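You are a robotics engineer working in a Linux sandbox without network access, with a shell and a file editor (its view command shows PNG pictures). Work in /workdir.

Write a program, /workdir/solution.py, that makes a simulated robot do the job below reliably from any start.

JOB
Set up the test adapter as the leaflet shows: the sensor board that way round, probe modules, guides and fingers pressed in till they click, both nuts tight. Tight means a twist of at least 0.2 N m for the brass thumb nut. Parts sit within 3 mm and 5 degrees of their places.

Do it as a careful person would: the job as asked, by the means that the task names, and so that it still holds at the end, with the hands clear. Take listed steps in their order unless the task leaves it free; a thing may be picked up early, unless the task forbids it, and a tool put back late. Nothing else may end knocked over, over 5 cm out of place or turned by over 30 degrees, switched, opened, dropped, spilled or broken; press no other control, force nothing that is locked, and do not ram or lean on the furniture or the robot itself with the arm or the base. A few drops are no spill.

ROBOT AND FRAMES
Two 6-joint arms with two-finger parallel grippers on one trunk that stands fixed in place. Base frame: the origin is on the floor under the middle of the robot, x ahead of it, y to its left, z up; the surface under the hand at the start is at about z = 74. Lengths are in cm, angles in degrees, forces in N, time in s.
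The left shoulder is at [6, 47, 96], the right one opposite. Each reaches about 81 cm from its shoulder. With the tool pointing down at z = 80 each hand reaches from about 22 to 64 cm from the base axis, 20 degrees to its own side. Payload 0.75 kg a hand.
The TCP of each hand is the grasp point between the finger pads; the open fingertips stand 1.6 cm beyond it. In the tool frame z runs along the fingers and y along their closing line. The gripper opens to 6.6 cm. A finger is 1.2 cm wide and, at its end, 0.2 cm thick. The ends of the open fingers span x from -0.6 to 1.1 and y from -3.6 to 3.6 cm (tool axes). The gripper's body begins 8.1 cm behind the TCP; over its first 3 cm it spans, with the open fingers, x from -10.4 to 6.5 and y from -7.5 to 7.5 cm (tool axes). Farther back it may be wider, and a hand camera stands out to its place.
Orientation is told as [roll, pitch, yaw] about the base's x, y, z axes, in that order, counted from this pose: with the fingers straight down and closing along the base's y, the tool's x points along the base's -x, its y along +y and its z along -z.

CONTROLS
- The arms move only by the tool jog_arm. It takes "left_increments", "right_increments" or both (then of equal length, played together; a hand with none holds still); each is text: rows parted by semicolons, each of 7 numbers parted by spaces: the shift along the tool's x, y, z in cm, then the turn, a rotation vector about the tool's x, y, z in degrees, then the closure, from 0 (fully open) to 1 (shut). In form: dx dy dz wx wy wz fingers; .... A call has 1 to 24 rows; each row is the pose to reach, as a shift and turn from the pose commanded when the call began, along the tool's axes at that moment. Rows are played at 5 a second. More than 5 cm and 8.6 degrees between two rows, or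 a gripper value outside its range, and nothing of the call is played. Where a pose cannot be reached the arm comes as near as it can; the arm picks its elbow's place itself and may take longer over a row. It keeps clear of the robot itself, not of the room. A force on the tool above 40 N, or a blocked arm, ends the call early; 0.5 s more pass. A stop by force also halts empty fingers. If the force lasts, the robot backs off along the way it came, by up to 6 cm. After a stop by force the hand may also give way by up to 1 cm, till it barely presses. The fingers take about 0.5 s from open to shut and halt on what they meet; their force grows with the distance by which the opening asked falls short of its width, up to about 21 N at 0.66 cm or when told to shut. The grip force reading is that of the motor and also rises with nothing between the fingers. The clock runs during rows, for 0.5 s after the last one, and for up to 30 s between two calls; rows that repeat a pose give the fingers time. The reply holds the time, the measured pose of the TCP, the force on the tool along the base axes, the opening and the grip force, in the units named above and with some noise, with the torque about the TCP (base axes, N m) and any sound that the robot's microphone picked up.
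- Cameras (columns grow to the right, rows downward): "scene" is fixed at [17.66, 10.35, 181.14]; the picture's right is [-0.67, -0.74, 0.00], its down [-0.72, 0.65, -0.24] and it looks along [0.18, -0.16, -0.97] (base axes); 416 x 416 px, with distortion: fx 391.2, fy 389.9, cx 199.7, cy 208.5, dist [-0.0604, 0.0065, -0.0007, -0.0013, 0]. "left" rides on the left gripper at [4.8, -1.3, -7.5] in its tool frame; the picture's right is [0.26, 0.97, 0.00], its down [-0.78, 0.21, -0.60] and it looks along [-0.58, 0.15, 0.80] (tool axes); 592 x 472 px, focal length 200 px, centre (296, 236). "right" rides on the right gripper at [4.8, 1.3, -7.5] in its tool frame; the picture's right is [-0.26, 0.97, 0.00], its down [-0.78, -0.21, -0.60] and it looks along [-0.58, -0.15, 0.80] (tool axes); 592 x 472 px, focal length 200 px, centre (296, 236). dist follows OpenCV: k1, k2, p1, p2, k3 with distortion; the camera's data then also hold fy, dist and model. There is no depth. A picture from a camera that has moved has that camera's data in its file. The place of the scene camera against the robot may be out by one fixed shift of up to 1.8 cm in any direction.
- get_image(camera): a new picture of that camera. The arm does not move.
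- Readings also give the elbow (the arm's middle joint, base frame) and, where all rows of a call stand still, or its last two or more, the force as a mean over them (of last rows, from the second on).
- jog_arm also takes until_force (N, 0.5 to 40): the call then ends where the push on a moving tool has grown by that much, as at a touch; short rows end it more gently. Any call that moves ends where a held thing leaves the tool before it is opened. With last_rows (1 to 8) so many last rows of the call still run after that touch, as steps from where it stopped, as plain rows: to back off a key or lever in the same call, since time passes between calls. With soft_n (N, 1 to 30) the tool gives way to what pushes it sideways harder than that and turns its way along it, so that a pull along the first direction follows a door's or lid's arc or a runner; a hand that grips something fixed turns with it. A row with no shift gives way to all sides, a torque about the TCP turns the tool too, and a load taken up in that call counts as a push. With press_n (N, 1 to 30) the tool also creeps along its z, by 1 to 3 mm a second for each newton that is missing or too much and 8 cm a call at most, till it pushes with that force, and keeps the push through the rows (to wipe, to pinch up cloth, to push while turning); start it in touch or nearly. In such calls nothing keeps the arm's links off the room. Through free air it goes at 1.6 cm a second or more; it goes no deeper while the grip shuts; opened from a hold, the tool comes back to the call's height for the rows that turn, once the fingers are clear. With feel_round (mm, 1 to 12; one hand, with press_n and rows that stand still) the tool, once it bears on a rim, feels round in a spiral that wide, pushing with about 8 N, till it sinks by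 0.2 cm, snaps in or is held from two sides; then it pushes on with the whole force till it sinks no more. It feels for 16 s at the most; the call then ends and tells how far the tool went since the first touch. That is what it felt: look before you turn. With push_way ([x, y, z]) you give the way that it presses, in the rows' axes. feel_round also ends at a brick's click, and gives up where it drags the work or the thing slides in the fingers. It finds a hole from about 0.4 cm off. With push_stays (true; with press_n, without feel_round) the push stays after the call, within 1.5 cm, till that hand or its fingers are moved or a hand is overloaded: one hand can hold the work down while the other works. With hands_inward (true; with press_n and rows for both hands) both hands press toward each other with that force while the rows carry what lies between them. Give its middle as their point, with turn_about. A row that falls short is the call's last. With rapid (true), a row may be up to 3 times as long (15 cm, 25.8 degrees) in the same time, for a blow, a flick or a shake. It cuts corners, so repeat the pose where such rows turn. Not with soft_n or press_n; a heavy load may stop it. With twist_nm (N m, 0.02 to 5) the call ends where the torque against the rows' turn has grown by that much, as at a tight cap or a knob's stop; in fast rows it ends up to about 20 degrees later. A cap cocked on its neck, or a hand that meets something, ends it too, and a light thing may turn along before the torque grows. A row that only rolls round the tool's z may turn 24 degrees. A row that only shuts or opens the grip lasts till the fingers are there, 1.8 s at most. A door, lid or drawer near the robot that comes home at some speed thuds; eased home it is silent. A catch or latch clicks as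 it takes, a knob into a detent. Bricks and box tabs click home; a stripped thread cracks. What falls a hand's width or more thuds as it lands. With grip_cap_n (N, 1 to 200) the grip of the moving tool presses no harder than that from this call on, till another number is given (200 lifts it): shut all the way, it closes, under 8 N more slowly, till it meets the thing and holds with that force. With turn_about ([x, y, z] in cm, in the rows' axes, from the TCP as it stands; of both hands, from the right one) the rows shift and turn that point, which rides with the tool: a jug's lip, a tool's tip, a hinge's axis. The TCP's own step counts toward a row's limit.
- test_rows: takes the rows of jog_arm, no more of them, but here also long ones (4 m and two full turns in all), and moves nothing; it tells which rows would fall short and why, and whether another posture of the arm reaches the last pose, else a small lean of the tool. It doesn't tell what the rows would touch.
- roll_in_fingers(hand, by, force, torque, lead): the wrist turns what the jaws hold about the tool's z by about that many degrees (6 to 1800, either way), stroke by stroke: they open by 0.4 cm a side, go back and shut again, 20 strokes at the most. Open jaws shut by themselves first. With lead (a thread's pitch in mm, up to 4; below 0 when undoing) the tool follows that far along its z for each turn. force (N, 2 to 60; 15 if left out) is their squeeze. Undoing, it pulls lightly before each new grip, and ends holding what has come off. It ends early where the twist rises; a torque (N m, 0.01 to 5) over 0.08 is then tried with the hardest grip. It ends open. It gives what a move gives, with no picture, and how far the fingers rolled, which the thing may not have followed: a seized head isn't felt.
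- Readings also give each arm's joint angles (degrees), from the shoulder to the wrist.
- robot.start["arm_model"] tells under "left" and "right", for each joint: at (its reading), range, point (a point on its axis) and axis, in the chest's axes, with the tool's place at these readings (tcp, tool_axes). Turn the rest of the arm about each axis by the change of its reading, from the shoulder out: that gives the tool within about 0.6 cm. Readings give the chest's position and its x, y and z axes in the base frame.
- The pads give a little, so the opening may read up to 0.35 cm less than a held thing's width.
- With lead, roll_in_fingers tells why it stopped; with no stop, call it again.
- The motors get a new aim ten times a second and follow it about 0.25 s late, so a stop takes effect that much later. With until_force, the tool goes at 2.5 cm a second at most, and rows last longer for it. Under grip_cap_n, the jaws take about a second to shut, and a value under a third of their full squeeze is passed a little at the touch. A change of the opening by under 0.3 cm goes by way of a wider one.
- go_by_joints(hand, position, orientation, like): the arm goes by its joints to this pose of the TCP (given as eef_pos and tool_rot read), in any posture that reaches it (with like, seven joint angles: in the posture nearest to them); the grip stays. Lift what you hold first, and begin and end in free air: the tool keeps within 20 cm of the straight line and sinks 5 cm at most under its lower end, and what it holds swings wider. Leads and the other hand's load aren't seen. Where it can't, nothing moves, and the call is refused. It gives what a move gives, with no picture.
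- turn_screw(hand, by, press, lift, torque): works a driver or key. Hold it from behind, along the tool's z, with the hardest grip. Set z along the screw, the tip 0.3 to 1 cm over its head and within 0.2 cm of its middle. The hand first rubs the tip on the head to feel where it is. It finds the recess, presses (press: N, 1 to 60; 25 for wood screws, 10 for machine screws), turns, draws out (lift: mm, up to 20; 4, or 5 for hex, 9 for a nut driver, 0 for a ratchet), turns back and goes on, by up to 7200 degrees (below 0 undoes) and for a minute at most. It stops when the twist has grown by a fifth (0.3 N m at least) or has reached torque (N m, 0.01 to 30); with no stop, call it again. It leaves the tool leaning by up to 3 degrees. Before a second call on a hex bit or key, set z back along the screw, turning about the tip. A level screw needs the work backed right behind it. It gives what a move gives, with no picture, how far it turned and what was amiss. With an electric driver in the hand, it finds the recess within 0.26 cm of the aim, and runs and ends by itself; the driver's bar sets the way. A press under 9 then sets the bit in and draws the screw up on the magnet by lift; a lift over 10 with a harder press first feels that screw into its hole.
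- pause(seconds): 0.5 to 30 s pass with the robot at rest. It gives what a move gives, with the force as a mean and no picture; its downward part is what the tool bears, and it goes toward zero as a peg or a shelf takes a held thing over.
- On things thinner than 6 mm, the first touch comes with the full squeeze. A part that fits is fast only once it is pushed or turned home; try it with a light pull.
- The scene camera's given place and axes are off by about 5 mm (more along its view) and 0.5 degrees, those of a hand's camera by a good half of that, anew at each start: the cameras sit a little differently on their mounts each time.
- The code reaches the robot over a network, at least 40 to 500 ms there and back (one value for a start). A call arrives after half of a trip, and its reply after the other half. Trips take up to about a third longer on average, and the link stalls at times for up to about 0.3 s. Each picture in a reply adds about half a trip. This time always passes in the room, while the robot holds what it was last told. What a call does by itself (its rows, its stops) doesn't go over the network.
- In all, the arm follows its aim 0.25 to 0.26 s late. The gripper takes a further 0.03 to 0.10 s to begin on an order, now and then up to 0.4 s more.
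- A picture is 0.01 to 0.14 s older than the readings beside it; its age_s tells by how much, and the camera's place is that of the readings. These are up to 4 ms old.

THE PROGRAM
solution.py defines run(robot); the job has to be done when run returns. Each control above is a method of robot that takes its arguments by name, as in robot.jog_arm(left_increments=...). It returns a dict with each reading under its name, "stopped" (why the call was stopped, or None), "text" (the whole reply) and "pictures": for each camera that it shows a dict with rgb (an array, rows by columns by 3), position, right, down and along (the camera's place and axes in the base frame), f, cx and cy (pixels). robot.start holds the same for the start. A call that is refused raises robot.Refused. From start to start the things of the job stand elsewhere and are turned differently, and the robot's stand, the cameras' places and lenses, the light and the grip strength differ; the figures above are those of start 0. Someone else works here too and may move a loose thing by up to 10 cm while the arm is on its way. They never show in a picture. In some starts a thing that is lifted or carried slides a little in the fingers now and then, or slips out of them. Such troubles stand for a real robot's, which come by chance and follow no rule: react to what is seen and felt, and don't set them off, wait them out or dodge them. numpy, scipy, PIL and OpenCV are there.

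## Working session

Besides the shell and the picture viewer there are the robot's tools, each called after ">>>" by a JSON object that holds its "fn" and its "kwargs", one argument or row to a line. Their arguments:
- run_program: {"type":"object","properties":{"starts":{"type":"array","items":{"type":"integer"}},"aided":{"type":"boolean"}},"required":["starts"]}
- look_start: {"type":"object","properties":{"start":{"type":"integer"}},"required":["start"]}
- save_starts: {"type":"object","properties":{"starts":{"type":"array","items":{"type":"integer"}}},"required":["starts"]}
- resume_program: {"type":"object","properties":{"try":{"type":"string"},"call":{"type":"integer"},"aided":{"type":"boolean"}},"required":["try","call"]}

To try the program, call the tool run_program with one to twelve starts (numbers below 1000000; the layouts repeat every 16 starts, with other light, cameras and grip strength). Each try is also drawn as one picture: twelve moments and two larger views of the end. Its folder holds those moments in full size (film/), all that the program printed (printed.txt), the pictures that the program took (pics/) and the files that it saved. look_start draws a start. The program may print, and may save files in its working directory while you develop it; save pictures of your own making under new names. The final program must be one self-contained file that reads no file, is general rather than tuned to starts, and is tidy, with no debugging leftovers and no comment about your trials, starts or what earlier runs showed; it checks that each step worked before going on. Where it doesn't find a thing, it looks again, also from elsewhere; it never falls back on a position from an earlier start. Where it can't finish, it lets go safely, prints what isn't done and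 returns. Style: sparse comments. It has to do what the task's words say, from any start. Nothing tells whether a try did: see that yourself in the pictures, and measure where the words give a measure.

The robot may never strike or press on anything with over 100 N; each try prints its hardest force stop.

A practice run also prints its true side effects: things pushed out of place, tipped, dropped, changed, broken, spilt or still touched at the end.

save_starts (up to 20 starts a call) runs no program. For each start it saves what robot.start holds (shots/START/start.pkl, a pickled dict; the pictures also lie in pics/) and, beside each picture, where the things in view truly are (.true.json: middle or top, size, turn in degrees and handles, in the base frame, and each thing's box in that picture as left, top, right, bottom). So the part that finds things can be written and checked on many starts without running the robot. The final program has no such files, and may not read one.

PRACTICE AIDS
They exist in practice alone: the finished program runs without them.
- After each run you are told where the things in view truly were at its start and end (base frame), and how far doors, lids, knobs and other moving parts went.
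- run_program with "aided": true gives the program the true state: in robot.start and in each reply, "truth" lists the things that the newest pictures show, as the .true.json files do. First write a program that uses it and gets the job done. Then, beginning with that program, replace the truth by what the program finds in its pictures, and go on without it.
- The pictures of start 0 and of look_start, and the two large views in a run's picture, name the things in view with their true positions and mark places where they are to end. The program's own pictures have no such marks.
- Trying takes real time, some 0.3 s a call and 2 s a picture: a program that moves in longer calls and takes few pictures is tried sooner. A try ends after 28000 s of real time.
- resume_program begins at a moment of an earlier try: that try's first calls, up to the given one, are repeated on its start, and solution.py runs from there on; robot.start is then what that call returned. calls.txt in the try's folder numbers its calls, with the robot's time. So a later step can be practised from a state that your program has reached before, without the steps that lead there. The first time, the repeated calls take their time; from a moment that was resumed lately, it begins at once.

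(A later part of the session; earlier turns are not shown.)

```bash
cd /workdir && cat src/h_job.py
```

```text
# -------------------------------------------------------------------- the job

PROBES = ((0, 0), (0, 0), (-0.12, 0), (0.12, 0), (0, 0.12), (0, -0.12), (-0.24, 0), (0.24, 0), (0, 0.24), (0, -0.24))
NUDGES = ((4, 0), (7, 0), (6, 4), (6, -4), (8, 0))
SHOVES = ((4, 0), (7, 0), (10, 0), (10, -5), (13, 0), (13, 5), (13, -4), (16, 0), (16, 7), (16, -5), (20, 0), (20, -6))
NAIL = np.array([1.0, 0.0, 1.68])
PITCH, TIGHT = 0.125, 0.26
ATTEMPTS = 12


class Job(Hands):
    """Carries out the leaflet's steps."""

    def __init__(self, robot):
        super().__init__(robot)
        self.mark = self.unheard = 0

    def clicked(self):
        """Whether the part in work has clicked and not come loose again."""
        return self.heard[self.mark:][-1:] == ['snap']

    def line_up(self, arm, view, seat):
        """The base plate's pose in this view, told by the part that has the seat's hole."""
        base = self.every(BASE)[0]
        T = self.rig.learn_base(arm, view, BASE.shape, self.in_view(base))
        T = self.rig.base() if T is None else T
        for thing in self.things:
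            thing.pose = self.rig.base() @ inv(base.pose) @ thing.pose if thing.done else thing.pose
        base.pose = self.rig.base()
        dbg('  base', between(base.pose, T))
        if seat.host:
            host = self.every(seat.host)[0]
            own = inv(base.pose) @ host.pose
            fit = refine(view, host.kind.shape, T @ own, T @ own, spread(0.1, 0.1, 0.04, 0.15, 0.15, 0.3),
                         self.in_view(host), (4, 3, 2, 2))
            dbg('  host %.2f' % fit.share, between(T @ own, fit.pose))
            T = fit.pose @ inv(own) if fit.share > 0.4 else T
        return T

    def take_aim(self, seat):
        """Measures the held part and its seat in one picture; returns the part's goal."""
        view = self.hold.arm.look()
        goal = self.line_up(self.hold.arm, view, seat) @ self.hold.goal
        self.inspect(view)
        return goal

    def offset(self, goal, point):
        return apply(self.hold.place, point) - apply(goal, point)

    def across(self, probe):
        """A level shift that is told outward from the shoulder and to the left of that."""
        out = self.hold.arm.outward(self.hold.arm.pose)
        return probe[0] * out + probe[1] * np.cross(UP, out)

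    def enter(self, seat, foot, tipped=np.eye(4)):
        """Pecks with the part's foot till it sinks into its hole; returns the goal and the sideways aim."""
        hold, arm = self.hold, self.hold.arm
        self.go(arm, hold.tool(shifted(self.rig.base() @ hold.goal @ tipped, (seat.entry + 2) * UP)))
        goal = self.take_aim(seat)
        for k, probe in enumerate(PROBES):
            aside = self.across(probe) + seat.beyond * unit(arm.pose[:3, 2] * [1, 1, 0])
            T = hold.tool(shifted(goal @ tipped, aside + seat.entry * UP))
            if strain(arm, T) > 4 + strain(arm, goal @ hold.grip.pose) or hold.turned > (8 if hold.grip.cornered else 30):
                raise Halt('the %s has turned too far in the fingers' % seat.kind.name)
            arm.slide(arm.hover(T, apply(hold.pose, foot), 0.6, 0.06) + seat.reach)
            dbg('land', probe, self.offset(goal, foot) - seat.entry * UP, arm.reply[arm.side + '_ft_force'][2], between(goal @ tipped, hold.place)[3:])
            q, on_aim = arm.q, norm((self.offset(goal, foot) - aside)[:2]) < 0.45
            for down, outward in NUDGES:
                if on_aim and self.offset(goal, foot)[2] > seat.entry - seat.depth:
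                    arm.push(q, down, outward, apply(hold.place, foot))
                    on_aim = self.offset(goal, foot)[2] < seat.entry + 0.07 + 0.03 * k
                    dbg('   push', down, outward, self.offset(goal, foot) - seat.entry * UP, arm.reply[arm.side + '_ft_force'][2])
            felt, enough = seat.entry - self.offset(goal, foot)[2], seat.depth / (1 if seat.entry > 1 else 2)
            goal = self.take_aim(seat)
            seen, lean = self.offset(goal, foot), lean_of(inv(goal @ tipped) @ hold.place)
            dbg('   seen', seen - seat.entry * UP, 'lean %.1f' % lean)
            if self.clicked() or min(felt, (seat.entry - seen[2]) / 0.7) > enough and norm(seen[:2]) < 0.45 and lean < 7:
                return goal, seen * [1, 1, 0] / 2
        raise Halt('the %s does not go into its hole' % seat.kind.name)

    def lower(self, seat, goal, aside, height):
        """Leads the held part down its studs or hole; where it catches, it is lifted a little and led down anew."""
        hold, arm = self.hold, self.hold.arm

        def above():
            return hold.place[2, 3] - goal[2, 3]

        for probe in PROBES[1:6]:
            if any(probe):
                arm.move(shifted(arm.pose, 0.7 * UP), 0.6)
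            for h in np.linspace(above(), height, int(max(above() - height, 0) / 1.6) + 2)[1:]:
                arm.move(hold.tool(shifted(goal, aside + self.across(probe) + h * UP)), 0.6)
                dbg('  lower %.2f' % h, gap(goal, hold.place), arm.reply[arm.side + '_ft_force'])
                if above() - h + 0.05 * arm.reply[arm.side + '_ft_force'][2] > 0.85:
                    break
            if above() < height + 0.7 or self.clicked():
                return
        if above() > seat.entry - 0.6 or seat.way != 'span':
            raise Halt('the %s jams' % seat.kind.name)

    def bear(self, arm, shoves, travel, keep=3.5):
        """Pushes down, and to and fro, ever harder till it clicks or the hand has sunk that far; then eases off to keep."""
        q, floor = arm.q, arm.pose[2, 3] - travel
        point = apply(arm.pose, PAD)
        for down, outward in shoves:
            if self.clicked() or arm.pose[2, 3] < floor:
                break
            arm.push(q, down, outward, point)
            dbg('   bear', down, outward, apply(arm.pose, PAD) - point, arm.reply[arm.side + '_ft_force'])
        arm.push(arm.q, keep, 0, point)

    def click(self, seat):
        """Pushes the part home; one that is down but silent is held askew, and rights itself in a loosened grip."""
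        hold, arm = self.hold, self.hold.arm
        goal, aside = self.enter(seat, -seat.kind.foot * UP)
        if seat.entry > 1.5:
            self.lower(seat, goal, aside, 0.3)
        for loosen in (False, True):
            if loosen:
                dbg('  loosen', gap(goal, hold.place))
                arm.fingers(arm.width + 0.6)
                arm.fingers(0, 4)
            self.bear(arm, SHOVES[:len(SHOVES) if loosen else -2], hold.place[2, 3] - goal[2, 3] + 0.6, seat.keep)
            if self.clicked():
                return
            if hold.place[2, 3] - goal[2, 3] > (0.3 if seat.entry < 1 else 1.0):
                raise Halt('the %s does not go home' % seat.kind.name)

    def slip_on(self, seat):
        self.lower(seat, *self.enter(seat, np.zeros(3)), seat.release)

    def span(self, seat):
        """Puts a plate on both studs: the hole near the hand first, then the far one."""
        hold, arm = self.hold, self.hold.arm
        side = 1 if apply(hold.grip.pose, PAD - (0, 0, 2))[1] > 0 else -1
        hinge = frame((0, side * STUD, 0))

        def tipped(lift, swing=0.0):
            return hinge @ frame(turn=rz(swing) @ rx(-side * lift)) @ inv(hinge)

        goal, aside = self.enter(seat, hinge[:3, 3], tipped(3))
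        bias = 0.0
        for swing in (0, 0, 0.6, -0.6, 1.2, -1.2, 1.8, -1.8):
            arm.move(hold.tool(shifted(goal @ tipped(2.5, swing - bias), aside + (seat.entry - 0.7) * UP)), 0.5)
            arm.move(hold.tool(shifted(goal @ tipped(-0.3, swing - bias), aside + (seat.entry - 0.8) * UP)), 0.5)
            bias += 0.6 * (between(goal, hold.place)[5] - swing)
            goal = self.take_aim(seat)
            dbg('level', swing, '%.2f' % bias, self.offset(goal, hinge[:3, 3]) - seat.entry * UP, self.offset(goal, -hinge[:3, 3]) - seat.entry * UP)
            if self.offset(goal, -hinge[:3, 3])[2] < seat.entry - 0.4:
                return self.lower(seat, goal, aside, seat.release)
        raise Halt('the %s does not go over the far stud' % seat.kind.name)

    def examine(self, seat):
        """Looks at a part that was let go over its seat; returns its pose in the seat's frame."""
        thing, arm = seat.thing, self.active
        if arm is None or norm(gap(arm.pose, thing.pose)[:2]) > 16:
            arm = self.vantage(thing.pose[:2, 3], 22.0)
        if arm is None:
            raise Halt('no camera gets a view of the %s' % thing.kind.name)
        view, least, thing.astray = arm.look(), 0.72 if thing.astray else 0.52, True
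        goal = self.line_up(arm, view, seat) @ seat.pose
        goal = min((goal @ turn for turn in thing.kind.turns), key=lambda T: norm(between(T, thing.pose)[3:]))
        tip, turn = (1.5, 0.7) if thing.kind in TOPS else (3.0, 0.01 if thing.kind.round else 3.0)
        top = min(seat.entry + 0.3, gap(goal, thing.pose)[2] + (2.5 if thing.kind in TOPS else 0.9))
        tries = [(goal, 0.2)] + [(shifted(goal, h * UP), 0.35) for h in np.arange(0.5, top, 0.7)]
        if seat.entry < 1:
            tries += [(goal @ frame((0, 0, -0.2), rot(lean)) @ frame(0.7 * UP), 0.2)
                      for lean in ((11, 0, 0), (-11, 0, 0), (22, 0, 0), (-22, 0, 0), (0, 12, 0), (0, -12, 0))]
        fits = [locate(view, thing.kind.shape, T, spread(0.1, 0.1, up, tip, tip, turn), self.placed()) for T, up in tries]
        fit = max(fits, key=lambda f: min(1.0, f.count / 8) * f.share + 0.07 * (f is fits[0])
                  + 0.2 * colour_match(view, thing, f.pose))
        dbg('examine', ['%.2f' % f.share for f in fits], '%d' % fit.count, 'tint %.2f' % colour_match(view, thing, fit.pose), between(goal, fit.pose), self.heard[self.mark:], snap('examine', view, [(thing.kind.shape, fit.pose)]))
        if fit.share + 0.4 * min(colour_match(view, thing, fit.pose), 0.5) < least:
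            seat.filled = False
            raise Halt('the %s is not on its seat' % thing.kind.name)
        thing.pose, thing.astray = fit.pose, False
        return inv(goal) @ fit.pose

    def press(self, seat, spot):
        """Presses on a spot of a part with the shut fingers."""
        thing = seat.thing
        room, point, options = Room(self.placed(thing)), apply(thing.pose, spot), []
        for arm in self.arms:
            for heading in range(-180, 180, 15):
                for tilt in range(15, 48, 4):
                    R = leaning(heading, tilt)
                    T = frame(point - R @ NAIL, R)
                    options.append((max(strain(arm, T), strain(arm, shifted(T, 2 * UP))) + (tilt / 35) ** 4
                                    + (arm is not self.active), arm, T))
        options = sorted(options, key=lambda option: option[0])[:40]
        cost, arm, T = min(((cost + tightness(*np.subtract(room.clearance(arm.side, shifted(T, -0.4 * UP), 0.0), 0.15)), arm, T)
                            for cost, arm, T in options), key=lambda option: option[0])
        dbg('press', arm.side, '%.2f' % cost, '%.0f %.0f' % (yaw_of(T @ frame(turn=DOWN)), 180 - lean_of(T)))
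        if cost == np.inf:
            raise Halt('no finger gets to the %s' % thing.kind.name)
        self.widen(arm, 0.0)
        self.go(arm, shifted(T, 2.2 * UP))
        self.examine(seat)
        T = shifted(T, apply(thing.pose, spot) - point)
        if norm(apply(thing.pose, spot) - point) < 0.6:
            arm.slide(arm.hover(T, NAIL, 0.7, 0.12) + 0.1)
            dbg('  touch', gap(T, arm.pose), arm.reply[arm.side + '_ft_force'])
            self.bear(arm, SHOVES if seat.host is BAR else SHOVES[:3], 1.6)
        arm.move(shifted(arm.pose, 2 * UP - 1.5 * arm.pose[:3, 2]), 1.0)
        self.widen(arm, 3.0)

    def finish(self, seat):
        """Checks a part that was let go, and presses it down where it has not clicked or hangs on a stud."""
        kind = seat.kind
        top = np.array([0.65 * kind.round * (seat.way != 'click'), 0, skin(kind.shape)[:, 2].max()])
        spots = [np.array([0, y, TOPS[kind]]) for y in (-7.7, 7.7)] if seat.way == 'span' else [top]
        for attempt in range(4):
            off = self.examine(seat)
            if kind is NUT:
                return self.tighten(seat)
            high = max(spots, key=lambda spot: apply(off, spot)[2])
            level = apply(off, high)[2] - high[2] < 0.25 and lean_of(off) < 4.5 + 3 * (kind not in TOPS)
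            if self.clicked() if seat.way == 'click' else level and norm(off[:2, 3]) < 0.5:
                return
            if attempt == 3 or norm(off[:2, 3]) > 0.5 or seat.way == 'click' and not (seat.host and lean_of(off) < 12):
                break
            seat.filled = False
            self.press(seat, high)
            seat.filled = True
        seat.filled = False
        raise Halt('the %s does not sit right' % kind.name)

    def wrench(self, nut, low):
        """The arm and grip that turn a nut best, and the headings from and to which they can."""
        room = Room(self.placed(nut))
        for limit, least in ((1.0, 45), (3.5, 20)):
            options = []
            for arm in self.arms:
                ahead = np.degrees(np.arctan2(*arm.outward(frame(low))[1::-1]))
                for grip in NUT.rests[0].grips[:7]:
                    good = [h for h in ahead + np.arange(-55, 56, 5)
                            if all(strain(arm, frame(low + up * UP, rz(h)) @ grip.pose) < limit for up in (-0.2, 1.2))
                            and min(room.clearance(arm.side, frame(low, rz(h)) @ grip.pose, 3.6)) > 0.2]
                    if good and least <= round(np.ptp(good)) < 5 * len(good):
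                        options.append((np.ptp(good) - 2.5 * grip.tilt, arm, grip, good[-1], good[0]))
            if options:
                return max(options, key=lambda option: option[0])[1:]
        raise Halt('no hand can turn the nut')

    def tighten(self, seat):
        """Turns the nut down stroke by stroke, till the wrist has felt it tight on the bar in two of them."""
        nut, low = seat.thing, apply(self.rig.base(), seat.pose[:3, 3])
        arm, grip, first, last = self.wrench(nut, low)
        place, heights, twists = nut.pose[:3, 3].copy(), [], []
        dbg('tighten', arm.side, grip.tilt, first, last)

        def tool(heading, up=0.0):
            return frame(place + up * UP, rz(heading)) @ grip.pose

        def arc(start, end, sink):
            path = [arm.q]
            for heading in np.linspace(start, end, int(abs(end - start) / 7.2) + 2)[1:]:
                path.append(arm.joints(tool(heading, -sink), path[-1]))
            return path[1:]

        self.widen(arm, 3.7)
        self.go(arm, tool(first, 2.5))
        for stroke in range(int(4500 / (first - last))):
            stalled = len(heights) > 6 and heights[-6] - place[2] < 0.08
            near = place[2] - low[2] < (0.5 if stalled else 0.27)
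            if stroke % 3 == 0 or near:
                view = arm.look()
                low = apply(self.line_up(arm, view, seat), seat.pose[:3, 3])
                fit = locate(view, NUT.shape, frame(np.r_[low[:2], place[2]]), spread(0.06, 0.06, 0.15, 0.7, 0.7, 0.01))
                if fit.share > 0.45 and abs(fit.pose[2, 3] - place[2]) < 0.3:
                    place, nut.pose = np.r_[(low[:2] + fit.pose[:2, 3]) / 2, max(fit.pose[2, 3], low[2])], fit.pose
                dbg('stroke', stroke, 'h %.2f %.2f share %.2f' % (place[2] - low[2], fit.pose[2, 3] - low[2], fit.share), stroke % 9 or snap('nut', view, [(NUT.shape, fit.pose)]))
            if stroke == 0:
                arm.slide(arm.hover(tool(first), PAD, 1.5, 0.15))
            heights.append(place[2])
            if len(heights) > 15 and heights[-15] - place[2] < 0.05:
                break
            steps, hard = np.linspace(first, last, int((first - last) / 14) + 2 if near else 2), 0
            for start, end in zip(steps, steps[1:]):
                arm.follow(arc(start, end, 0.12), 0.0 if start == first else None)
                if arm.width < 1.8:
                    raise Halt('the fingers miss the nut')
                twists.append(arm.reply[arm.side + '_moment'] @ arm.pose[:3, 2] / arm.pose[2, 2])
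                hard += near and twists[-1] - min(np.median(twists), 0) > TIGHT
                dbg(near and say('    tw %.2f %d' % (twists[-1], hard), arm.width, arm.reply[arm.side + '_ft_force']))
                if hard > 1:
                    break
            seat.strokes.append(hard)
            if sum(seat.strokes[-3:]) > 2:
                arm.follow([arm.q], 3.7)
                return arm.move(shifted(arm.pose, 2 * UP - 2 * arm.pose[:3, 2]), 1.5)
            place[2] -= PITCH * (first - last) / 360 * (not near)
            arm.follow(arc(end, first, 0.0), 3.7)
        if nut.pose[2, 3] < low[2] - 0.15:  # it sinks so low only when it is upside down
            nut.rest, nut.pose, seat.filled = NUT.rests[-1], frame(low) @ NUT.rests[-1].pose, False
        raise Halt('the nut does not get tight')

    def fetch(self, seat):
        """Picks the seat's part up, by way of the table where it needs another hand or grip."""
        if seat.thing is None:
            spare = [thing for thing in self.every(seat.kind) if not thing.done]
            seat.thing = max(spare, key=lambda thing: thing.pose[1, 3] * np.sign(seat.pose[1, 3] + 0.1))
        thing = seat.thing
        for _ in range(6):
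            if self.hold is None:
                for lost in (thing.holder, thing):
                    if lost and lost.astray:
                        self.find(lost)
                home = self.rig.base() @ seat.pose
                fitted = norm(gap(home, thing.pose)[:2]) < 1
                self.pick(self.plan(thing, seat), max(3.5, thing.kind.foot * bool(thing.holder) + 1.6,
                                                      fitted * (seat.entry + 1.5 + gap(thing.pose, home)[2])))
            if self.hold.rest is None:
                return
            if self.hold.goal is None:
                self.set_aside()
            else:
                self.put_down()
        raise Halt('the %s cannot be brought to its seat' % thing.kind.name)

    def settle(self, seat):
        """Notes that a part is in its place."""
        seat.thing.done = True
        if seat.kind is not NUT:
            seat.thing.pose = min((self.rig.base() @ seat.pose @ turn for turn in seat.kind.turns),
                                  key=lambda T: norm(between(T, seat.thing.pose)[3:]))

    def install(self, seat):
        self.mark = len(self.heard)
        for attempt in range(ATTEMPTS):
            dbg('=====', seat.kind.name, seat.pose[:3, 3], 'attempt', attempt, 'call', self.robot.n)
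            try:
                if attempt:
                    if self.recover():  # a part that got away over its seat may have fallen into place
                        seat.filled = norm(gap(self.rig.base() @ seat.pose, seat.thing.pose)[:2]) < 2.5
                    if self.hold and self.hold.rest is None and self.hold.tries > (not seat.kind.rests[0].steady):
                        self.set_aside()
                if not seat.filled:
                    self.fetch(seat)
                    self.mark, self.hold.tries = len(self.heard), self.hold.tries + 1
                    getattr(self, seat.way)(seat)
                    seat.filled = True
                    self.let_go(self.hold.place)
                self.finish(seat)
                return self.settle(seat)
            except (Halt, self.robot.Refused, np.linalg.LinAlgError) as why:
                print('%s: %s' % (seat.kind.name, why))
                dbg('HALT', why)
        raise Halt('the %s could not be fitted' % seat.kind.name)

    def secure(self, seats):
        """Presses guides or fingers home again if fewer clicks hold than should; one that has come out is fitted anew."""
        fast = [seat for seat in seats if seat.way == 'click' and seat.thing and seat.thing.done]
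        uppermost = BAR if self.every(BAR)[0].done else CARRIER

        def lacking():
            return len(fast) - self.heard.count('snap') + self.heard.count('pop') - self.unheard

        for seat in 2 * [seat for seat in reversed(fast) if seat.host is uppermost]:
            if lacking() > 0:
                dbg('===== secure guide', seat.pose[:3, 3], 'attempt 0 call', self.robot.n)
                try:
                    self.mark = len(self.heard)
                    self.press(seat, skin(seat.kind.shape)[:, 2].max() * UP)
                    self.settle(seat)
                except (Halt, self.robot.Refused) as why:
                    print(why)
                    dbg('HALT', why)
                    self.recover()
                if not seat.filled:
                    seat.thing.done = False
                    self.install(seat)
        self.unheard += lacking()

    def withdraw(self):
        """Puts down what is held and takes the hands away."""
        for action in (self.recover, lambda: self.hold and self.set_aside(),
                       lambda: self.active and self.go(self.active, sided(self.active.side, ASIDE))):
            try:
                action()
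            except (Halt, self.robot.Refused) as why:
                print(why)


def run(robot):
    job, seats = Job(robot), sum(leaflet_steps(), [])
    try:
        job.survey()
        for seat in seats:
            job.install(seat)
            job.secure(seats)
    except Exception as why:
        print('Stopped: %s. Not done: %s.' % (why, ', '.join(
            seat.kind.name for seat in seats if not (seat.thing and seat.thing.done))))
    job.withdraw()
```

```bash
cd /workdir && cat spotlib.py t68.py; cat src/b_vision.py
```

```text
exec(open('/workdir/dev.py').read())
_say=print
def dbg(*a): pass
def truth(*a): pass
_L={}
def case(run,k,tag):
    """job from a checkpoint, arm and view of snap k"""
    if run not in _L: _L.clear(); _L[run]=replay.readlog(run)
    L=_L[run]; job,seats=load(None,run,tag)
    im=cv2.resize(cv2.imread(glob.glob('/workdir/runs/%s/s/%03d_*'%(run,k))[0]),None,fx=.5,fy=.5,interpolation=cv2.INTER_AREA)[::4,::4,::-1].astype(int)
    n=min((n for n,x in enumerate(L) if x[0]=='get_image' and x[1]['camera']!='scene'),key=lambda n:np.abs(L[n][2]['pictures'][L[n][1]['camera']]['rgb'][::4,::4,:3]-im).mean())
    r=next(L[m][2] for m in range(n,0,-1) if 'right_width' in L[m][2])
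    for a in job.arms: a.take(r)
    arm=job.arms[L[n][1]['camera']=='right']
    v=job.scene; v.light=cv2.GaussianBlur((v.rgb.astype(np.float32) / 255) ** 2.2, (0, 0), 0.6)
    job.things=[t for t in job.things if t.kind is not LEAFLET or t.pose[2,2]<.95]
    return job,seats,arm,arm.view_of(L[n][2]['pictures'][arm.side])
exec(open('/workdir/spotlib.py').read())
C=[('050_start40',(209,210),(56.6,-24.7),0),('050_start40',(221,222),(59,.7),2),('050_start40',(227,228),(47,5.2),1),('054_start51',(118,119),(70.2,-36.2),0),('054_start61',(121,122),(55.8,-43.5),0),('054_start61',(171,172),(37.6,-15.3),0),('054_start61',(184,185),(68.5,11.6),2),('054_start75',(122,123),(69.9,-37.4),0),('054_start75',(130,131),(38.5,-14.3),0)]
def variant(w1,w2,w3):
    s=Shape().drum((0, 0), 1.25, 0.4, 1.4).drum((0, 0), 0.75, 0, 0.4, 0, w3, w1).ring((0, 0), 0.42, 1.4, 0.6)
    return s.ring((0,0),.42,0,w2) if w2 else s
for run,ks,at,true in C:
    for k in ks:
        job,seats,arm,v=case(run,k,'s14')
        for t in job.every(NUT): t.astray=True
        area=(at,(2.5,2.5)); found=job.postures(v,NUT,job.proposals(v,NUT,area,NUT.rests,job.supports(NUT,area)))[:10]
        out='%s %d true %d '%(run,k,true)
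        for w in ((0,0,0),(0,1,0),(.6,.6,.6),(1,1,1)):
            S=variant(*w); m=[0,0,0]
            for score,rest,pose,_ in found:
                f=job.fit(arm,v,S,pose,rest,(0.35, 0.35, 0.05, 0.5, 0.5, 9 if rest.span else .01),job.placed()); i=NUT.rests.index(rest); m[i]=max(m[i],score+f.share)
            out+='| %.2f %.2f %.2f %s'%(*m,'ok ' if np.argmax(m)==true else 'BAD')
        print(out)


# ------------------------------------------------------- edge-based vision

class Shape:
    """A part as the camera sees it: edges to match and solids that hide them."""

    def __init__(self):
        self.lines, self.rings, self.rods, self.boxes, self.drums = [], [], [], [], []

    def line(self, a, b, weight=1.0):
        self.lines.append(np.r_[a, b, weight])
        return self

    def rect(self, centre, size, z, weight=1.0):
        corners = [(centre[0] + i * size[0] / 2, centre[1] + j * size[1] / 2, z)
                   for i, j in ((-1, -1), (1, -1), (1, 1), (-1, 1))]
        for k in range(4):
            self.line(corners[k], corners[k - 1], weight)
        return self

    def solid(self, centre, size, z0, z1):
        self.boxes.append(np.array([[centre[0] - size[0] / 2, centre[1] - size[1] / 2, z0],
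                                    [centre[0] + size[0] / 2, centre[1] + size[1] / 2, z1]]))
        return self

    def box(self, centre, size, z0, z1, top=1.0, sides=1.0, foot=1.0):
        if top:
            self.rect(centre, size, z1, top)
        if foot:
            self.rect(centre, size, z0, foot)
        for i in (-1, 1) if sides else ():
            for j in (-1, 1):
                x, y = centre[0] + i * size[0] / 2, centre[1] + j * size[1] / 2
                self.line((x, y, z0), (x, y, z1), sides)
        return self.solid(centre, size, z0, z1)

    def ring(self, centre, radius, z, weight=1.0):
        self.rings.append(np.r_[centre, z, radius, weight])
        return self

    def drum(self, centre, radius, z0, z1, top=1.0, sides=1.0, foot=1.0, flare=0.0):
        if top:
            self.ring(centre, radius + flare, z1, top)
        if foot:
            self.ring(centre, radius, z0, foot)
        if sides:
            self.rods.append(np.r_[centre, z0, z1, radius, flare, sides])
        self.drums.append(np.r_[centre, z0, z1, radius])
        return self

    def add(self, other, at=(0, 0, 0), weight=1.0):
        x, y, z = at
        if weight:
            self.lines += [(v + [x, y, z, x, y, z, 0]) * [1, 1, 1, 1, 1, 1, weight] for v in other.lines]
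            self.rings += [(v + [x, y, z, 0, 0]) * [1, 1, 1, 1, weight] for v in other.rings]
            self.rods += [(v + [x, y, z, z, 0, 0, 0]) * [1, 1, 1, 1, 1, 1, weight] for v in other.rods]
        self.boxes += [v + [x, y, z] for v in other.boxes]
        self.drums += [v + [x, y, z, z, 0] for v in other.drums]
        return self

    def samples(self, eye, pitch):
        """Edge points, tangents and weights, about pitch radians apart as seen from the eye."""
        lines = list(self.lines)
        for x, y, z0, z1, r, flare, w in self.rods:
            d, level = eye[:2] - (x, y), r + flare * (eye[2] - z0) / (z1 - z0)
            if norm(d) > abs(level) * 1.05:
                for s in (-1, 1):
                    a = np.arctan2(d[1], d[0]) + s * np.arccos(level / norm(d))
                    out = np.array([np.cos(a), np.sin(a)])
                    lines.append(np.r_[(x, y) + r * out, z0, (x, y) + (r + flare) * out, z1, w])
        out = []
        if lines:
            L = np.array(lines)
            a, d = L[:, :3], L[:, 3:6] - L[:, :3]
            sight = a + d / 2 - eye
            span = np.linalg.norm(np.cross(d, sight), axis=1) / (sight ** 2).sum(1)
            count = np.clip((span / pitch).astype(int), 0, 60)
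            k = np.repeat(np.arange(len(L)), count)
            t = (np.arange(len(k)) - np.repeat(np.cumsum(count) - count, count) + 0.75) / (count[k] + 0.5)
            out.append(np.c_[a[k] + d[k] * t[:, None], d[k] / np.linalg.norm(d[k], axis=1)[:, None], L[k, 6]])
        for x, y, z, r, w in self.rings:
            n = int(np.clip(2 * np.pi * r / norm(eye - (x, y, z)) / pitch, 8, 80))
            c, s = np.cos(np.arange(n) * 2 * np.pi / n), np.sin(np.arange(n) * 2 * np.pi / n)
            out.append(np.c_[x + r * c, y + r * s, np.full(n, z), -s, c, np.zeros(n), np.full(n, w)])
        out = np.vstack(out)
        return out[:, :3], out[:, 3:6], out[:, 6]

    def hides(self, eye, points, grow):
        """Which points lie behind the solids, grown by that much."""
        ray = points - eye
        ray = np.where(np.abs(ray) < 1e-9, 1e-9, ray)
        hidden = np.zeros(len(points), bool)
        if self.boxes:
            B = np.array(self.boxes)
            t0 = (B[:, None, 0] - grow - eye) / ray
            t1 = (B[:, None, 1] + grow - eye) / ray
            enter, leave = np.minimum(t0, t1).max(2), np.maximum(t0, t1).min(2)
            hidden |= ((enter < leave) & (enter < 1) & (leave > 0)).any(0)
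        for x, y, z0, z1, r in self.drums:
            o = eye[:2] - (x, y)
            a, b = (ray[:, :2] ** 2).sum(1), ray[:, :2] @ o
            root = np.sqrt(np.maximum(b * b - a * (o @ o - (r + grow) ** 2), 0))
            t0, t1 = (z0 - grow - eye[2]) / ray[:, 2], (z1 + grow - eye[2]) / ray[:, 2]
            enter = np.maximum((-b - root) / a, np.minimum(t0, t1))
            leave = np.minimum((-b + root) / a, np.maximum(t0, t1))
            hidden |= (enter < leave) & (enter < 1) & (leave > 0)
        return hidden


class View:
    """One picture; pose is the camera's frame (right, down, along)."""

    def __init__(self, picture):
        self.rgb = np.ascontiguousarray(picture['rgb'][:, :, :3])
        self.image = cv2.GaussianBlur(self.rgb.astype(np.float32), (0, 0), 0.6)
        self.light = cv2.GaussianBlur((self.rgb.astype(np.float32) / 255) ** 2.2, (0, 0), 0.6)
        self.focal = np.array([picture['f'], picture.get('fy', picture['f'])], float)
        self.centre = np.array([picture['cx'], picture['cy']], float) - 0.5
        self.dist = picture.get('dist')
        u, _, vt = np.linalg.svd(np.array([picture['right'], picture['down'], picture['along']], float).T)
        self.pose = frame(picture['position'], u @ vt)
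        self.free = np.zeros(self.rgb.shape[:2], np.uint8)
        self.free[3:-3, 3:-3] = 1

    def pixels(self, local):
        xy = local[..., :2] / np.maximum(local[..., 2:], 0.3)
        if self.dist is not None:
            k1, k2, p1, p2, k3 = self.dist
            x, y = np.clip(xy[..., 0], -1.2, 1.2), np.clip(xy[..., 1], -1.2, 1.2)
            r2 = x * x + y * y
            k = 1 + r2 * (k1 + r2 * (k2 + r2 * k3))
            xy = np.stack([x * k + 2 * p1 * x * y + p2 * (r2 + 2 * x * x),
                           y * k + p1 * (r2 + 2 * y * y) + 2 * p2 * x * y], -1)
        return xy * self.focal + self.centre

    def project(self, points):
        return self.pixels(apply(inv(self.pose), points))

    def sees(self, uv):
        h, w = self.free.shape
        uv = np.rint(uv).astype(int)
        return self.free[np.clip(uv[..., 1], 0, h - 1), np.clip(uv[..., 0], 0, w - 1)] > 0


def read(image, uv):
    uv = np.asarray(uv, np.float32)
    return cv2.remap(image, uv[..., 0], uv[..., 1], cv2.INTER_LINEAR, borderMode=cv2.BORDER_REPLICATE)


class Fit:
    """A fitted pose, its information matrix, and how well the picture bears it out."""

    def __init__(self, pose, info, share, count):
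        self.pose, self.info, self.share, self.count = pose, info, share, count


def visible_edges(view, shape, T, others=(), pitch=4.0):
    eye = apply(inv(T), view.pose[:3, 3])
    points, tangents, weights = shape.samples(eye, pitch / view.focal[0])
    local = apply(inv(view.pose) @ T, points)
    keep = (local[:, 2] > 1.5) & view.sees(view.pixels(local))
    points, tangents, weights = points[keep], tangents[keep], weights[keep]
    keep = ~shape.hides(eye, points, -0.025)
    for other, place in others:
        keep &= ~other.hides(apply(inv(place), view.pose[:3, 3]), apply(inv(place) @ T, points), 0.08)
    return points[keep], tangents[keep], weights[keep]


def edge_normals(view, C, points, tangents):
    uv = view.pixels(apply(C, points))
    along = view.pixels(apply(C, points + 0.02 * tangents)) - uv
    along /= np.maximum(np.linalg.norm(along, axis=1), 1e-9)[:, None]
    return uv, along[:, ::-1] * [1, -1]


def edge_offsets(view, uv, normals, reach):
    """Distance to the likeliest image edge along each normal, and its strength.

    The lens blurs light, not pixel values, so an edge lies where the light changes fastest.
    """
    steps = np.arange(-reach - 2, reach + 2.01, 0.5)
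    spots = uv[:, None] + steps[None, :, None] * normals[:, None]
    side = (normals[:, ::-1] * [1, -1])[:, None] * 1.3
    light = sum(read(view.light, spots + k * side) for k in (-1, 0, 1)) / 3
    g = np.sqrt(((light[:, 4:] - light[:, :-4]) ** 2).mean(2)) * view.sees(spots[:, 2:-2])
    level = ((light[:, 5:-1] + light[:, 1:-5]).mean(2) / 2 + 1e-4) ** (1 / 2.2)
    size = g[:, 1:-1] * 58 / (level + 0.02) ** 1.2 / (0.35 + 1.7 * level)
    peak = (g[:, 1:-1] >= g[:, :-2]) & (g[:, 1:-1] > g[:, 2:]) & (g[:, :-2] > 0) & (g[:, 2:] > 0)
    merit = peak * size / (size + 8) * np.exp(-0.5 * (steps[3:-3] / (0.7 * reach)) ** 2)
    k, n = merit.argmax(1), np.arange(len(g))
    a, b, c = g[n, k], g[n, k + 1], g[n, k + 2]
    offset = steps[k + 3] + 0.25 * np.clip((a - c) / np.minimum(a - 2 * b + c, -1e-9), -1, 1)
    return offset, np.where(merit.max(1) > 0, np.clip((size[n, k] - 1.2) / 4, 0, 1), 0)


def edge_jacobian(view, C, points, normals):
    """Change of the edge offsets per cm and degree along the shape's own axes."""
    local = apply(C, points)
    n = normals * view.focal
    g = np.c_[n, -(n * local[:, :2]).sum(1) / local[:, 2]] / local[:, 2:] @ C[:3, :3]
    return np.c_[g, np.radians(np.cross(points, g))]


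def refine(view, shape, T, prior, info, others=(), reaches=(6, 4, 3, 2, 2)):
    """Pulls the shape onto the picture's edges; prior and info say what was known."""
    share, count, total = 0.0, 0, info
    for reach in reaches:
        points, tangents, weights = visible_edges(view, shape, T, others)
        if len(points) < 6:
            return Fit(T, info, 0.0, 0)
        C = inv(view.pose) @ T
        uv, normals = edge_normals(view, C, points, tangents)
        offset, strength = edge_offsets(view, uv, normals, reach)
        J = edge_jacobian(view, C, points, normals)
        back, step = between(T, prior), np.zeros(6)
        for scale in (reach, reach / 2, max(reach / 4, 0.6), max(reach / 4, 0.6)):
            w = 0.7 * weights * strength / (1 + ((offset - J @ step) / scale) ** 2) ** 2
            total = J.T @ (J * w[:, None]) + info
            step = np.linalg.solve(total, J.T @ (w * offset) + info @ back)
        T = nudge(T, step)
        hit = weights * strength * np.exp(-0.5 * ((offset - J @ step) / 0.8) ** 2)
        share, count = float(hit.sum() / weights.sum()), float(hit.sum())
    return Fit(T, total, share, count)


def spread(*sigmas):
    return np.diag(1 / np.square(np.hstack(sigmas).astype(float)))


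def carried(info, D):
    """Information about a frame, told along the axes of the frame D within it."""
    R, p = D[:3, :3], D[:3, 3]
    A = np.zeros((6, 6))
    A[:3, :3] = A[3:, 3:] = R
    A[:3, 3:] = np.radians(np.cross(p, R.T).T)
    return A.T @ info @ A


def edge_field(view):
    """Per direction, how well an edge of that direction is borne out near each pixel."""
    if not hasattr(view, 'field'):
        dx, dy = (cv2.Sobel(view.image, cv2.CV_32F, i, 1 - i, scale=1 / 8) for i in (1, 0))
        xx, xy, yy = (dx * dx).mean(2), (dx * dy).mean(2), (dy * dy).mean(2)
        size = np.sqrt(xx + yy) / (0.35 + view.image.mean(2) / 150)
        angle = 0.5 * np.arctan2(2 * xy, xx - yy)
        strength = np.clip((size - 1.2) / 5, 0, 1)
        view.field = np.array([
            cv2.GaussianBlur(cv2.dilate((strength * np.cos(angle - k * np.pi / 12) ** 12).astype(np.float32),
                                        np.ones((3, 3), np.uint8)), (0, 0), 1.2) for k in range(12)])
        view.field[:, view.free == 0] = 0.3
    return view.field


def locate(view, shape, prior, info, others=(), tries=3):
    """Searches the prior's range for the pose whose edges match best, then refines it."""
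    points, tangents, weights = visible_edges(view, shape, prior, others, pitch=6.0)
    if len(points) < 6:
        return Fit(prior, info, 0.0, 0)
    field, rng = edge_field(view), np.random.default_rng(1)
    pick = rng.permutation(len(points))[:160]
    points, tangents, weights = points[pick], tangents[pick], weights[pick]
    C = inv(view.pose) @ prior
    normals = edge_normals(view, C, points, tangents)[1]
    bins = np.rint(np.arctan2(normals[:, 1], normals[:, 0]) * 12 / np.pi).astype(int) % 12
    root = np.linalg.cholesky(np.linalg.inv(info))

    def merit(z):
        steps = z @ root.T
        turns = Rotation.from_rotvec(steps[:, 3:], degrees=True).as_matrix()
        uv = np.rint(view.pixels(apply(C, points @ turns.transpose(0, 2, 1) + steps[:, None, :3]))).astype(int)
        found = field[bins, np.clip(uv[..., 1], 0, field.shape[1] - 1), np.clip(uv[..., 0], 0, field.shape[2] - 1)]
        return found @ weights / weights.sum() - 0.004 * (z ** 2).sum(1)

    z = np.vstack([np.zeros(6), rng.normal(size=(1500, 6))])
    z = z[np.argsort(-merit(z))[:24]]
    for width in (0.4, 0.3, 0.2, 0.12, 0.07):
        trial = z[:, None] + width * rng.normal(size=(len(z), 40, 6))
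        trial[:, 0] = z
        scores = merit(trial.reshape(-1, 6)).reshape(len(z), -1)
        z = trial[np.arange(len(z)), scores.argmax(1)][np.argsort(-scores.max(1))]
    starts = [prior]
    for candidate in z:
        T = nudge(prior, root @ candidate)
        gaps = [np.abs(view.project(apply(T, points)) - view.project(apply(S, points))).mean() for S in starts]
        if min(gaps) > 1.5 and len(starts) <= tries:
            starts.append(T)
    fits = [refine(view, shape, T, prior, info, others, (5, 3, 2, 2)) for T in starts]
    return max(fits, key=lambda f: f.share * min(1.0, f.count / max(g.count for g in fits) + 0.2 if f.count else 0)
               - 0.003 * between(prior, f.pose) @ info @ between(prior, f.pose))
```

```bash
cd /workdir && for s in 74 56 71; do echo == $s; grep -n -E "DROP guide|===== guide|HALT|  spot |STOPPED" runs/054_start$s/out.txt | awk '/===== guide/{f=1} f' | head -40 | cut -c1-230; done
```

```text
== 74
384:===== guide [ 0.   -6.83  2.6 ] attempt 0 call 353
395:DROP guide at [ 49.25 -37.68  80.98]
396:HALT dropped on purpose
397:===== guide [ 0.   -6.83  2.6 ] attempt 1 call 371
409:  spot 1.35 (0, array([ 44.38, -41.93,  76.35])) #69 TRUE [47.1, -33.2, 75.7] y-55 t0 [43.6, -37.6, 75.8] y104 t90
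421:  spot 1.41 (1, array([ 44.11, -42.12,  75.9 ])) #70 TRUE [47.1, -33.2, 75.7] y-55 t0 [43.6, -37.6, 75.8] y104 t90
433:  spot 1.44 (1, array([ 43.56, -41.55,  75.89])) #71 TRUE [47.1, -33.2, 75.7] y-55 t0 [43.6, -37.6, 75.8] y104 t90
445:  spot 1.52 (1, array([ 42.82, -37.92,  75.91])) #72 TRUE [47.1, -33.2, 75.7] y-55 t0 [43.6, -37.6, 75.8] y104 t90
457:  spot 1.34 (0, array([ 42.79, -38.63,  76.36])) #73 TRUE [47.1, -33.2, 75.7] y-55 t0 [43.6, -37.6, 75.8] y104 t90
469:  spot 1.40 (1, array([ 43.62, -41.53,  75.89])) #74 TRUE [47.1, -33.2, 75.7] y-55 t0 [43.6, -37.6, 75.8] y104 t90
481:  spot 1.30 (1, array([ 49.24, -37.64,  75.89])) #75 TRUE [47.1, -33.2, 75.7] y-55 t0 [43.6, -37.6, 75.8] y104 t90
493:  spot 1.24 (1, array([ 49.23, -38.15,  75.9 ])) #76 TRUE [47.1, -33.2, 75.7] y-55 t0 [43.6, -37.6, 75.8] y104 t90
505:  spot 1.08 (2, array([ 48.88, -37.57,  76.89])) #77 TRUE [47.1, -33.2, 75.7] y-55 t0 [43.6, -37.6, 75.8] y104 t90
517:  spot 1.34 (1, array([ 49.31, -37.76,  75.89])) #78 TRUE [47.1, -33.2, 75.7] y-55 t0 [43.6, -37.6, 75.8] y104 t90
529:  spot 1.24 (1, array([ 49.24, -38.16,  75.9 ])) #79 TRUE [47.1, -33.2, 75.7] y-55 t0 [43.6, -37.6, 75.8] y104 t90
541:  spot 1.22 (0, array([ 42.67, -38.15,  76.37])) #80 TRUE [47.1, -33.2, 75.7] y-55 t0 [43.6, -37.6, 75.8] y104 t90
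553:  spot 1.33 (1, array([ 43.69, -41.51,  75.9 ])) #81 TRUE [47.1, -33.2, 75.7] y-55 t0 [43.6, -37.6, 75.8] y104 t90
559:  spot 0.00 #82 TRUE [47.1, -33.2, 75.7] y-55 t0 [43.6, -37.6, 75.8] y104 t90
571:  spot 1.38 (2, array([ 39.67, -25.32,  76.89])) #83 TRUE [47.1, -33.2, 75.7] y-55 t0 [43.6, -37.6, 75.8] y104 t90
583:  spot 1.28 (1, array([ 41.67, -25.15,  75.9 ])) #84 TRUE [47.1, -33.2, 75.7] y-55 t0 [43.6, -37.6, 75.8] y104 t90
594:  spot 1.22 (0, array([ 53.84, -10.9 ,  75.06])) #85 TRUE [47.1, -33.2, 75.7] y-55 t0 [43.6, -37.6, 75.8] y104 t90
603:  spot 1.17 (0, array([ 53.92, -14.66,  75.06])) #86 TRUE [47.1, -33.2, 75.7] y-55 t0 [43.6, -37.6, 75.8] y104 t90
615:  spot 0.00 #87 TRUE [47.1, -33.2, 75.7] y-55 t0 [43.6, -37.6, 75.8] y104 t90
628:  spot 1.04 (1, array([57.27, -8.77, 79.41])) #88 TRUE [47.1, -33.2, 75.7] y-55 t0 [43.6, -37.6, 75.8] y104 t90
630:  spot 0.00 #89 TRUE [47.1, -33.2, 75.7] y-55 t0 [43.6, -37.6, 75.8] y104 t90
641:  spot 1.36 (2, array([58.41, 30.71, 75.6 ])) #90 TRUE [47.1, -33.2, 75.7] y-55 t0 [43.6, -37.6, 75.8] y104 t90
648:  spot 1.11 (0, array([58.24, 30.75, 77.25])) #91 TRUE [47.1, -33.2, 75.7] y-55 t0 [43.6, -37.6, 75.8] y104 t90
655:  spot 1.25 (2, array([52.55, 22.33, 75.59])) #92 TRUE [47.1, -33.2, 75.7] y-55 t0 [43.6, -37.6, 75.8] y104 t90
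658:  spot 0.00 #93 TRUE [47.1, -33.2, 75.7] y-55 t0 [43.6, -37.6, 75.8] y104 t90
771:HALT the guide does not go into its hole
772:===== guide [ 0.   -6.83  2.6 ] attempt 2 call 561
790:HALT the guide has turned too far in the fingers
791:===== guide [ 0.   -6.83  2.6 ] attempt 3 call 584
899:HALT the guide does not go into its hole
900:===== guide [ 0.   -6.83  2.6 ] attempt 4 call 689
1032:HALT the guide does not go into its hole
1033:===== guide [ 0.   -6.83  2.6 ] attempt 5 call 818
1167:HALT the guide does not go into its hole
1168:===== guide [ 0.   -6.83  2.6 ] attempt 6 call 947
1229:HALT the guide has turned too far in the fingers
== 56
422:===== guide [ 0.   -6.83  2.6 ] attempt 0 call 406
433:DROP guide at [ 56.6  -13.47  86.47]
434:HALT dropped on purpose
435:===== guide [ 0.   -6.83  2.6 ] attempt 1 call 424
447:  spot 1.27 (2, array([ 50.05, -26.49,  75.6 ])) #78 TRUE [44.3, -36.3, 75.7] y-116 t0 [24.9, -4.7, 75.1] y-101 t0
459:  spot 1.30 (1, array([ 48.57, -27.33,  75.82])) #79 TRUE [44.3, -36.3, 75.7] y-116 t0 [24.9, -4.7, 75.1] y-101 t0
471:  spot 1.32 (0, array([ 41.73, -23.92,  76.28])) #80 TRUE [44.3, -36.3, 75.7] y-116 t0 [24.9, -4.7, 75.1] y-101 t0
483:  spot 1.36 (1, array([ 42.55, -24.5 ,  75.83])) #81 TRUE [44.3, -36.3, 75.7] y-116 t0 [24.9, -4.7, 75.1] y-101 t0
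495:  spot 1.31 (1, array([ 64.36, -27.28,  78.8 ])) #82 TRUE [44.3, -36.3, 75.7] y-116 t0 [24.9, -4.7, 75.1] y-101 t0
507:  spot 1.34 (0, array([ 64.46, -27.3 ,  79.25])) #83 TRUE [44.3, -36.3, 75.7] y-116 t0 [24.9, -4.7, 75.1] y-101 t0
519:  spot 1.27 (0, array([56.86, -8.42, 79.85])) #84 TRUE [44.3, -36.3, 75.7] y-116 t0 [24.9, -4.7, 75.1] y-101 t0
526:  spot 1.10 (1, array([57.73, -9.04, 79.42])) #85 TRUE [44.3, -36.3, 75.7] y-116 t0 [24.9, -4.7, 75.1] y-101 t0
535:  spot 0.98 (1, array([ 57.67, -16.85,  76.8 ])) #86 TRUE [44.3, -36.3, 75.7] y-116 t0 [24.9, -4.7, 75.1] y-101 t0
547:  spot 1.30 (0, array([ 43.08, -23.28,  76.28])) #87 TRUE [44.3, -36.3, 75.7] y-116 t0 [24.9, -4.7, 75.1] y-101 t0
559:  spot 1.39 (1, array([ 42.68, -24.44,  75.82])) #88 TRUE [44.3, -36.3, 75.7] y-116 t0 [24.9, -4.7, 75.1] y-101 t0
571:  spot 1.23 (1, array([ 63.93, -31.55,  78.81])) #89 TRUE [44.3, -36.3, 75.7] y-116 t0 [24.9, -4.7, 75.1] y-101 t0
583:  spot 1.32 (0, array([ 64.02, -31.83,  79.25])) #90 TRUE [44.3, -36.3, 75.7] y-116 t0 [24.9, -4.7, 75.1] y-101 t0
596:  spot 1.12 (1, array([57.44, -8.12, 79.39])) #91 TRUE [44.3, -36.3, 75.7] y-116 t0 [24.9, -4.7, 75.1] y-101 t0
609:  spot 1.41 (0, array([ 40.63, -24.71,  76.28])) #92 TRUE [44.3, -36.3, 75.7] y-116 t0 [24.9, -4.7, 75.1] y-101 t0
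621:  spot 1.33 (1, array([ 42.52, -24.51,  75.82])) #93 TRUE [44.3, -36.3, 75.7] y-116 t0 [24.9, -4.7, 75.1] y-101 t0
623:  spot 0.00 #94 TRUE [44.3, -36.3, 75.7] y-116 t0 [24.9, -4.7, 75.1] y-101 t0
635:  spot 1.85 (0, array([24.57, -4.7 , 75.05])) #95 TRUE [44.3, -36.3, 75.7] y-116 t0 [24.9, -4.7, 75.1] y-101 t0
647:  spot 1.98 (0, array([24.6 , -4.64, 75.05])) #96 TRUE [44.3, -36.3, 75.7] y-116 t0 [24.9, -4.7, 75.1] y-101 t0
654:HALT the right arm was stopped while it pushed
655:===== guide [ 0.   -6.83  2.6 ] attempt 2 call 493
661:HALT the right arm was stopped while it pushed
662:===== guide [ 0.   -6.83  2.6 ] attempt 3 call 502
677:  spot 1.94 (0, array([37.92, 14.83, 75.05])) #99 TRUE [44.3, -36.3, 75.7] y-116 t0 [38.2, 14.7, 75.1] y-90 t0
683:  spot 1.95 (0, array([37.89, 14.8 , 75.05])) #100 TRUE [44.3, -36.3, 75.7] y-116 t0 [38.2, 14.7, 75.1] y-90 t0
710:===== guide [0.   6.83 2.6 ] attempt 0 call 552
719:DROP guide at [ 43.9  -30.9   81.62]
720:HALT dropped on purpose
721:===== guide [0.   6.83 2.6 ] attempt 1 call 564
733:  spot 1.30 (1, array([ 43.06, -40.96,  75.81])) #108 TRUE [43.9, -31.1, 76.3] y-111 t0 [58.4, -11.1, 79.3] y-89 t0
745:  spot 1.40 (0, array([ 41.23, -41.74,  76.26])) #109 TRUE [43.9, -31.1, 76.3] y-111 t0 [58.4, -11.1, 79.3] y-89 t0
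757:  spot 1.40 (1, array([ 34.92, -37.29,  75.79])) #110 TRUE [43.9, -31.1, 76.3] y-111 t0 [58.4, -11.1, 79.3] y-89 t0
769:  spot 1.18 (1, array([ 35.78, -38.39,  75.8 ])) #111 TRUE [43.9, -31.1, 76.3] y-111 t0 [58.4, -11.1, 79.3] y-89 t0
781:  spot 1.39 (1, array([ 41.8 , -41.43,  75.8 ])) #112 TRUE [43.9, -31.1, 76.3] y-111 t0 [58.4, -11.1, 79.3] y-89 t0
793:  spot 1.34 (1, array([ 41.62, -41.42,  75.8 ])) #113 TRUE [43.9, -31.1, 76.3] y-111 t0 [58.4, -11.1, 79.3] y-89 t0
805:  spot 1.35 (1, array([ 48.3, -27.1,  75.8])) #114 TRUE [43.9, -31.1, 76.3] y-111 t0 [58.4, -11.1, 79.3] y-89 t0
== 71
378:===== guide [ 0.   -6.83  2.6 ] attempt 0 call 314
408:===== guide [0.   6.83 2.6 ] attempt 0 call 346
419:DROP guide at [ 43.92 -31.43  81.37]
420:HALT dropped on purpose
421:===== guide [0.   6.83 2.6 ] attempt 1 call 362
433:  spot 1.28 (1, array([ 50.86, -26.39,  75.79])) #75 TRUE [44.4, -31.8, 76.3] y-120 t0 [58.4, -11.1, 79.3] y90 t0
445:  spot 1.26 (1, array([ 50.98, -26.45,  75.78])) #76 TRUE [44.4, -31.8, 76.3] y-120 t0 [58.4, -11.1, 79.3] y90 t0
457:  spot 1.35 (0, array([ 35.78, -34.28,  76.23])) #77 TRUE [44.4, -31.8, 76.3] y-120 t0 [58.4, -11.1, 79.3] y90 t0
469:  spot 1.14 (1, array([ 36.15, -35.91,  75.77])) #78 TRUE [44.4, -31.8, 76.3] y-120 t0 [58.4, -11.1, 79.3] y90 t0
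481:  spot 1.12 (1, array([ 41.76, -39.5 ,  75.78])) #79 TRUE [44.4, -31.8, 76.3] y-120 t0 [58.4, -11.1, 79.3] y90 t0
493:  spot 1.38 (0, array([ 45.69, -22.41,  76.23])) #80 TRUE [44.4, -31.8, 76.3] y-120 t0 [58.4, -11.1, 79.3] y90 t0
505:  spot 1.33 (1, array([ 45.98, -22.31,  75.79])) #81 TRUE [44.4, -31.8, 76.3] y-120 t0 [58.4, -11.1, 79.3] y90 t0
517:  spot 1.17 (0, array([ 51.03, -27.21,  76.24])) #82 TRUE [44.4, -31.8, 76.3] y-120 t0 [58.4, -11.1, 79.3] y90 t0
529:  spot 1.22 (1, array([ 51.24, -26.12,  75.79])) #83 TRUE [44.4, -31.8, 76.3] y-120 t0 [58.4, -11.1, 79.3] y90 t0
541:  spot 1.12 (2, array([ 50.39, -27.04,  76.78])) #84 TRUE [44.4, -31.8, 76.3] y-120 t0 [58.4, -11.1, 79.3] y90 t0
553:  spot 1.36 (0, array([ 35.85, -33.59,  76.23])) #85 TRUE [44.4, -31.8, 76.3] y-120 t0 [58.4, -11.1, 79.3] y90 t0
565:  spot 1.28 (1, array([ 36.16, -35.85,  75.77])) #86 TRUE [44.4, -31.8, 76.3] y-120 t0 [58.4, -11.1, 79.3] y90 t0
577:  spot 1.20 (1, array([ 41.81, -39.89,  75.77])) #87 TRUE [44.4, -31.8, 76.3] y-120 t0 [58.4, -11.1, 79.3] y90 t0
589:  spot 1.22 (1, array([ 41.86, -39.16,  75.78])) #88 TRUE [44.4, -31.8, 76.3] y-120 t0 [58.4, -11.1, 79.3] y90 t0
601:  spot 1.29 (1, array([ 51.54, -26.81,  75.79])) #89 TRUE [44.4, -31.8, 76.3] y-120 t0 [58.4, -11.1, 79.3] y90 t0
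613:  spot 1.26 (1, array([ 51.07, -26.52,  75.78])) #90 TRUE [44.4, -31.8, 76.3] y-120 t0 [58.4, -11.1, 79.3] y90 t0
620:  spot 0.00 #91 TRUE [44.4, -31.8, 76.3] y-120 t0 [58.4, -11.1, 79.3] y90 t0
632:  spot 0.00 #92 TRUE [44.4, -31.8, 76.3] y-120 t0 [58.4, -11.1, 79.3] y90 t0
645:  spot 1.41 (2, array([59.05, 19.94, 75.6 ])) #93 TRUE [44.4, -31.8, 76.3] y-120 t0 [58.4, -11.1, 79.3] y90 t0
647:  spot 0.00 #94 TRUE [44.4, -31.8, 76.3] y-120 t0 [58.4, -11.1, 79.3] y90 t0
659:  spot 0.00 #95 TRUE [44.4, -31.8, 76.3] y-120 t0 [58.4, -11.1, 79.3] y90 t0
663:  spot 1.38 (1, array([67.02, 35.83, 74.59])) #96 TRUE [44.4, -31.8, 76.3] y-120 t0 [58.4, -11.1, 79.3] y90 t0
670:  spot 1.18 (1, array([66.36, 35.52, 74.6 ])) #97 TRUE [44.4, -31.8, 76.3] y-120 t0 [58.4, -11.1, 79.3] y90 t0
674:  spot 0.00 #98 TRUE [44.4, -31.8, 76.3] y-120 t0 [58.4, -11.1, 79.3] y90 t0
675:HALT the guide is nowhere to be seen
676:===== guide [0.   6.83 2.6 ] attempt 2 call 438
689:  spot 1.30 (1, array([ 50.8 , -26.38,  75.8 ])) #99 TRUE [44.4, -31.8, 76.3] y-120 t0 [58.4, -11.1, 79.3] y90 t0
701:  spot 1.26 (1, array([ 51.  , -26.46,  75.78])) #100 TRUE [44.4, -31.8, 76.3] y-120 t0 [58.4, -11.1, 79.3] y90 t0
713:  spot 1.37 (0, array([ 35.75, -34.3 ,  76.23])) #101 TRUE [44.4, -31.8, 76.3] y-120 t0 [58.4, -11.1, 79.3] y90 t0
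725:  spot 1.16 (1, array([ 36.16, -35.91,  75.77])) #102 TRUE [44.4, -31.8, 76.3] y-120 t0 [58.4, -11.1, 79.3] y90 t0
737:  spot 1.13 (1, array([ 41.78, -39.52,  75.78])) #103 TRUE [44.4, -31.8, 76.3] y-120 t0 [58.4, -11.1, 79.3] y90 t0
749:  spot 1.39 (0, array([ 45.72, -22.43,  76.23])) #104 TRUE [44.4, -31.8, 76.3] y-120 t0 [58.4, -11.1, 79.3] y90 t0
761:  spot 1.31 (1, array([ 45.95, -22.31,  75.79])) #105 TRUE [44.4, -31.8, 76.3] y-120 t0 [58.4, -11.1, 79.3] y90 t0
773:  spot 1.10 (1, array([ 41.93, -38.63,  75.78])) #106 TRUE [44.4, -31.8, 76.3] y-120 t0 [58.4, -11.1, 79.3] y90 t0
785:  spot 1.14 (1, array([ 51.24, -26.3 ,  75.79])) #107 TRUE [44.4, -31.8, 76.3] y-120 t0 [58.4, -11.1, 79.3] y90 t0
```

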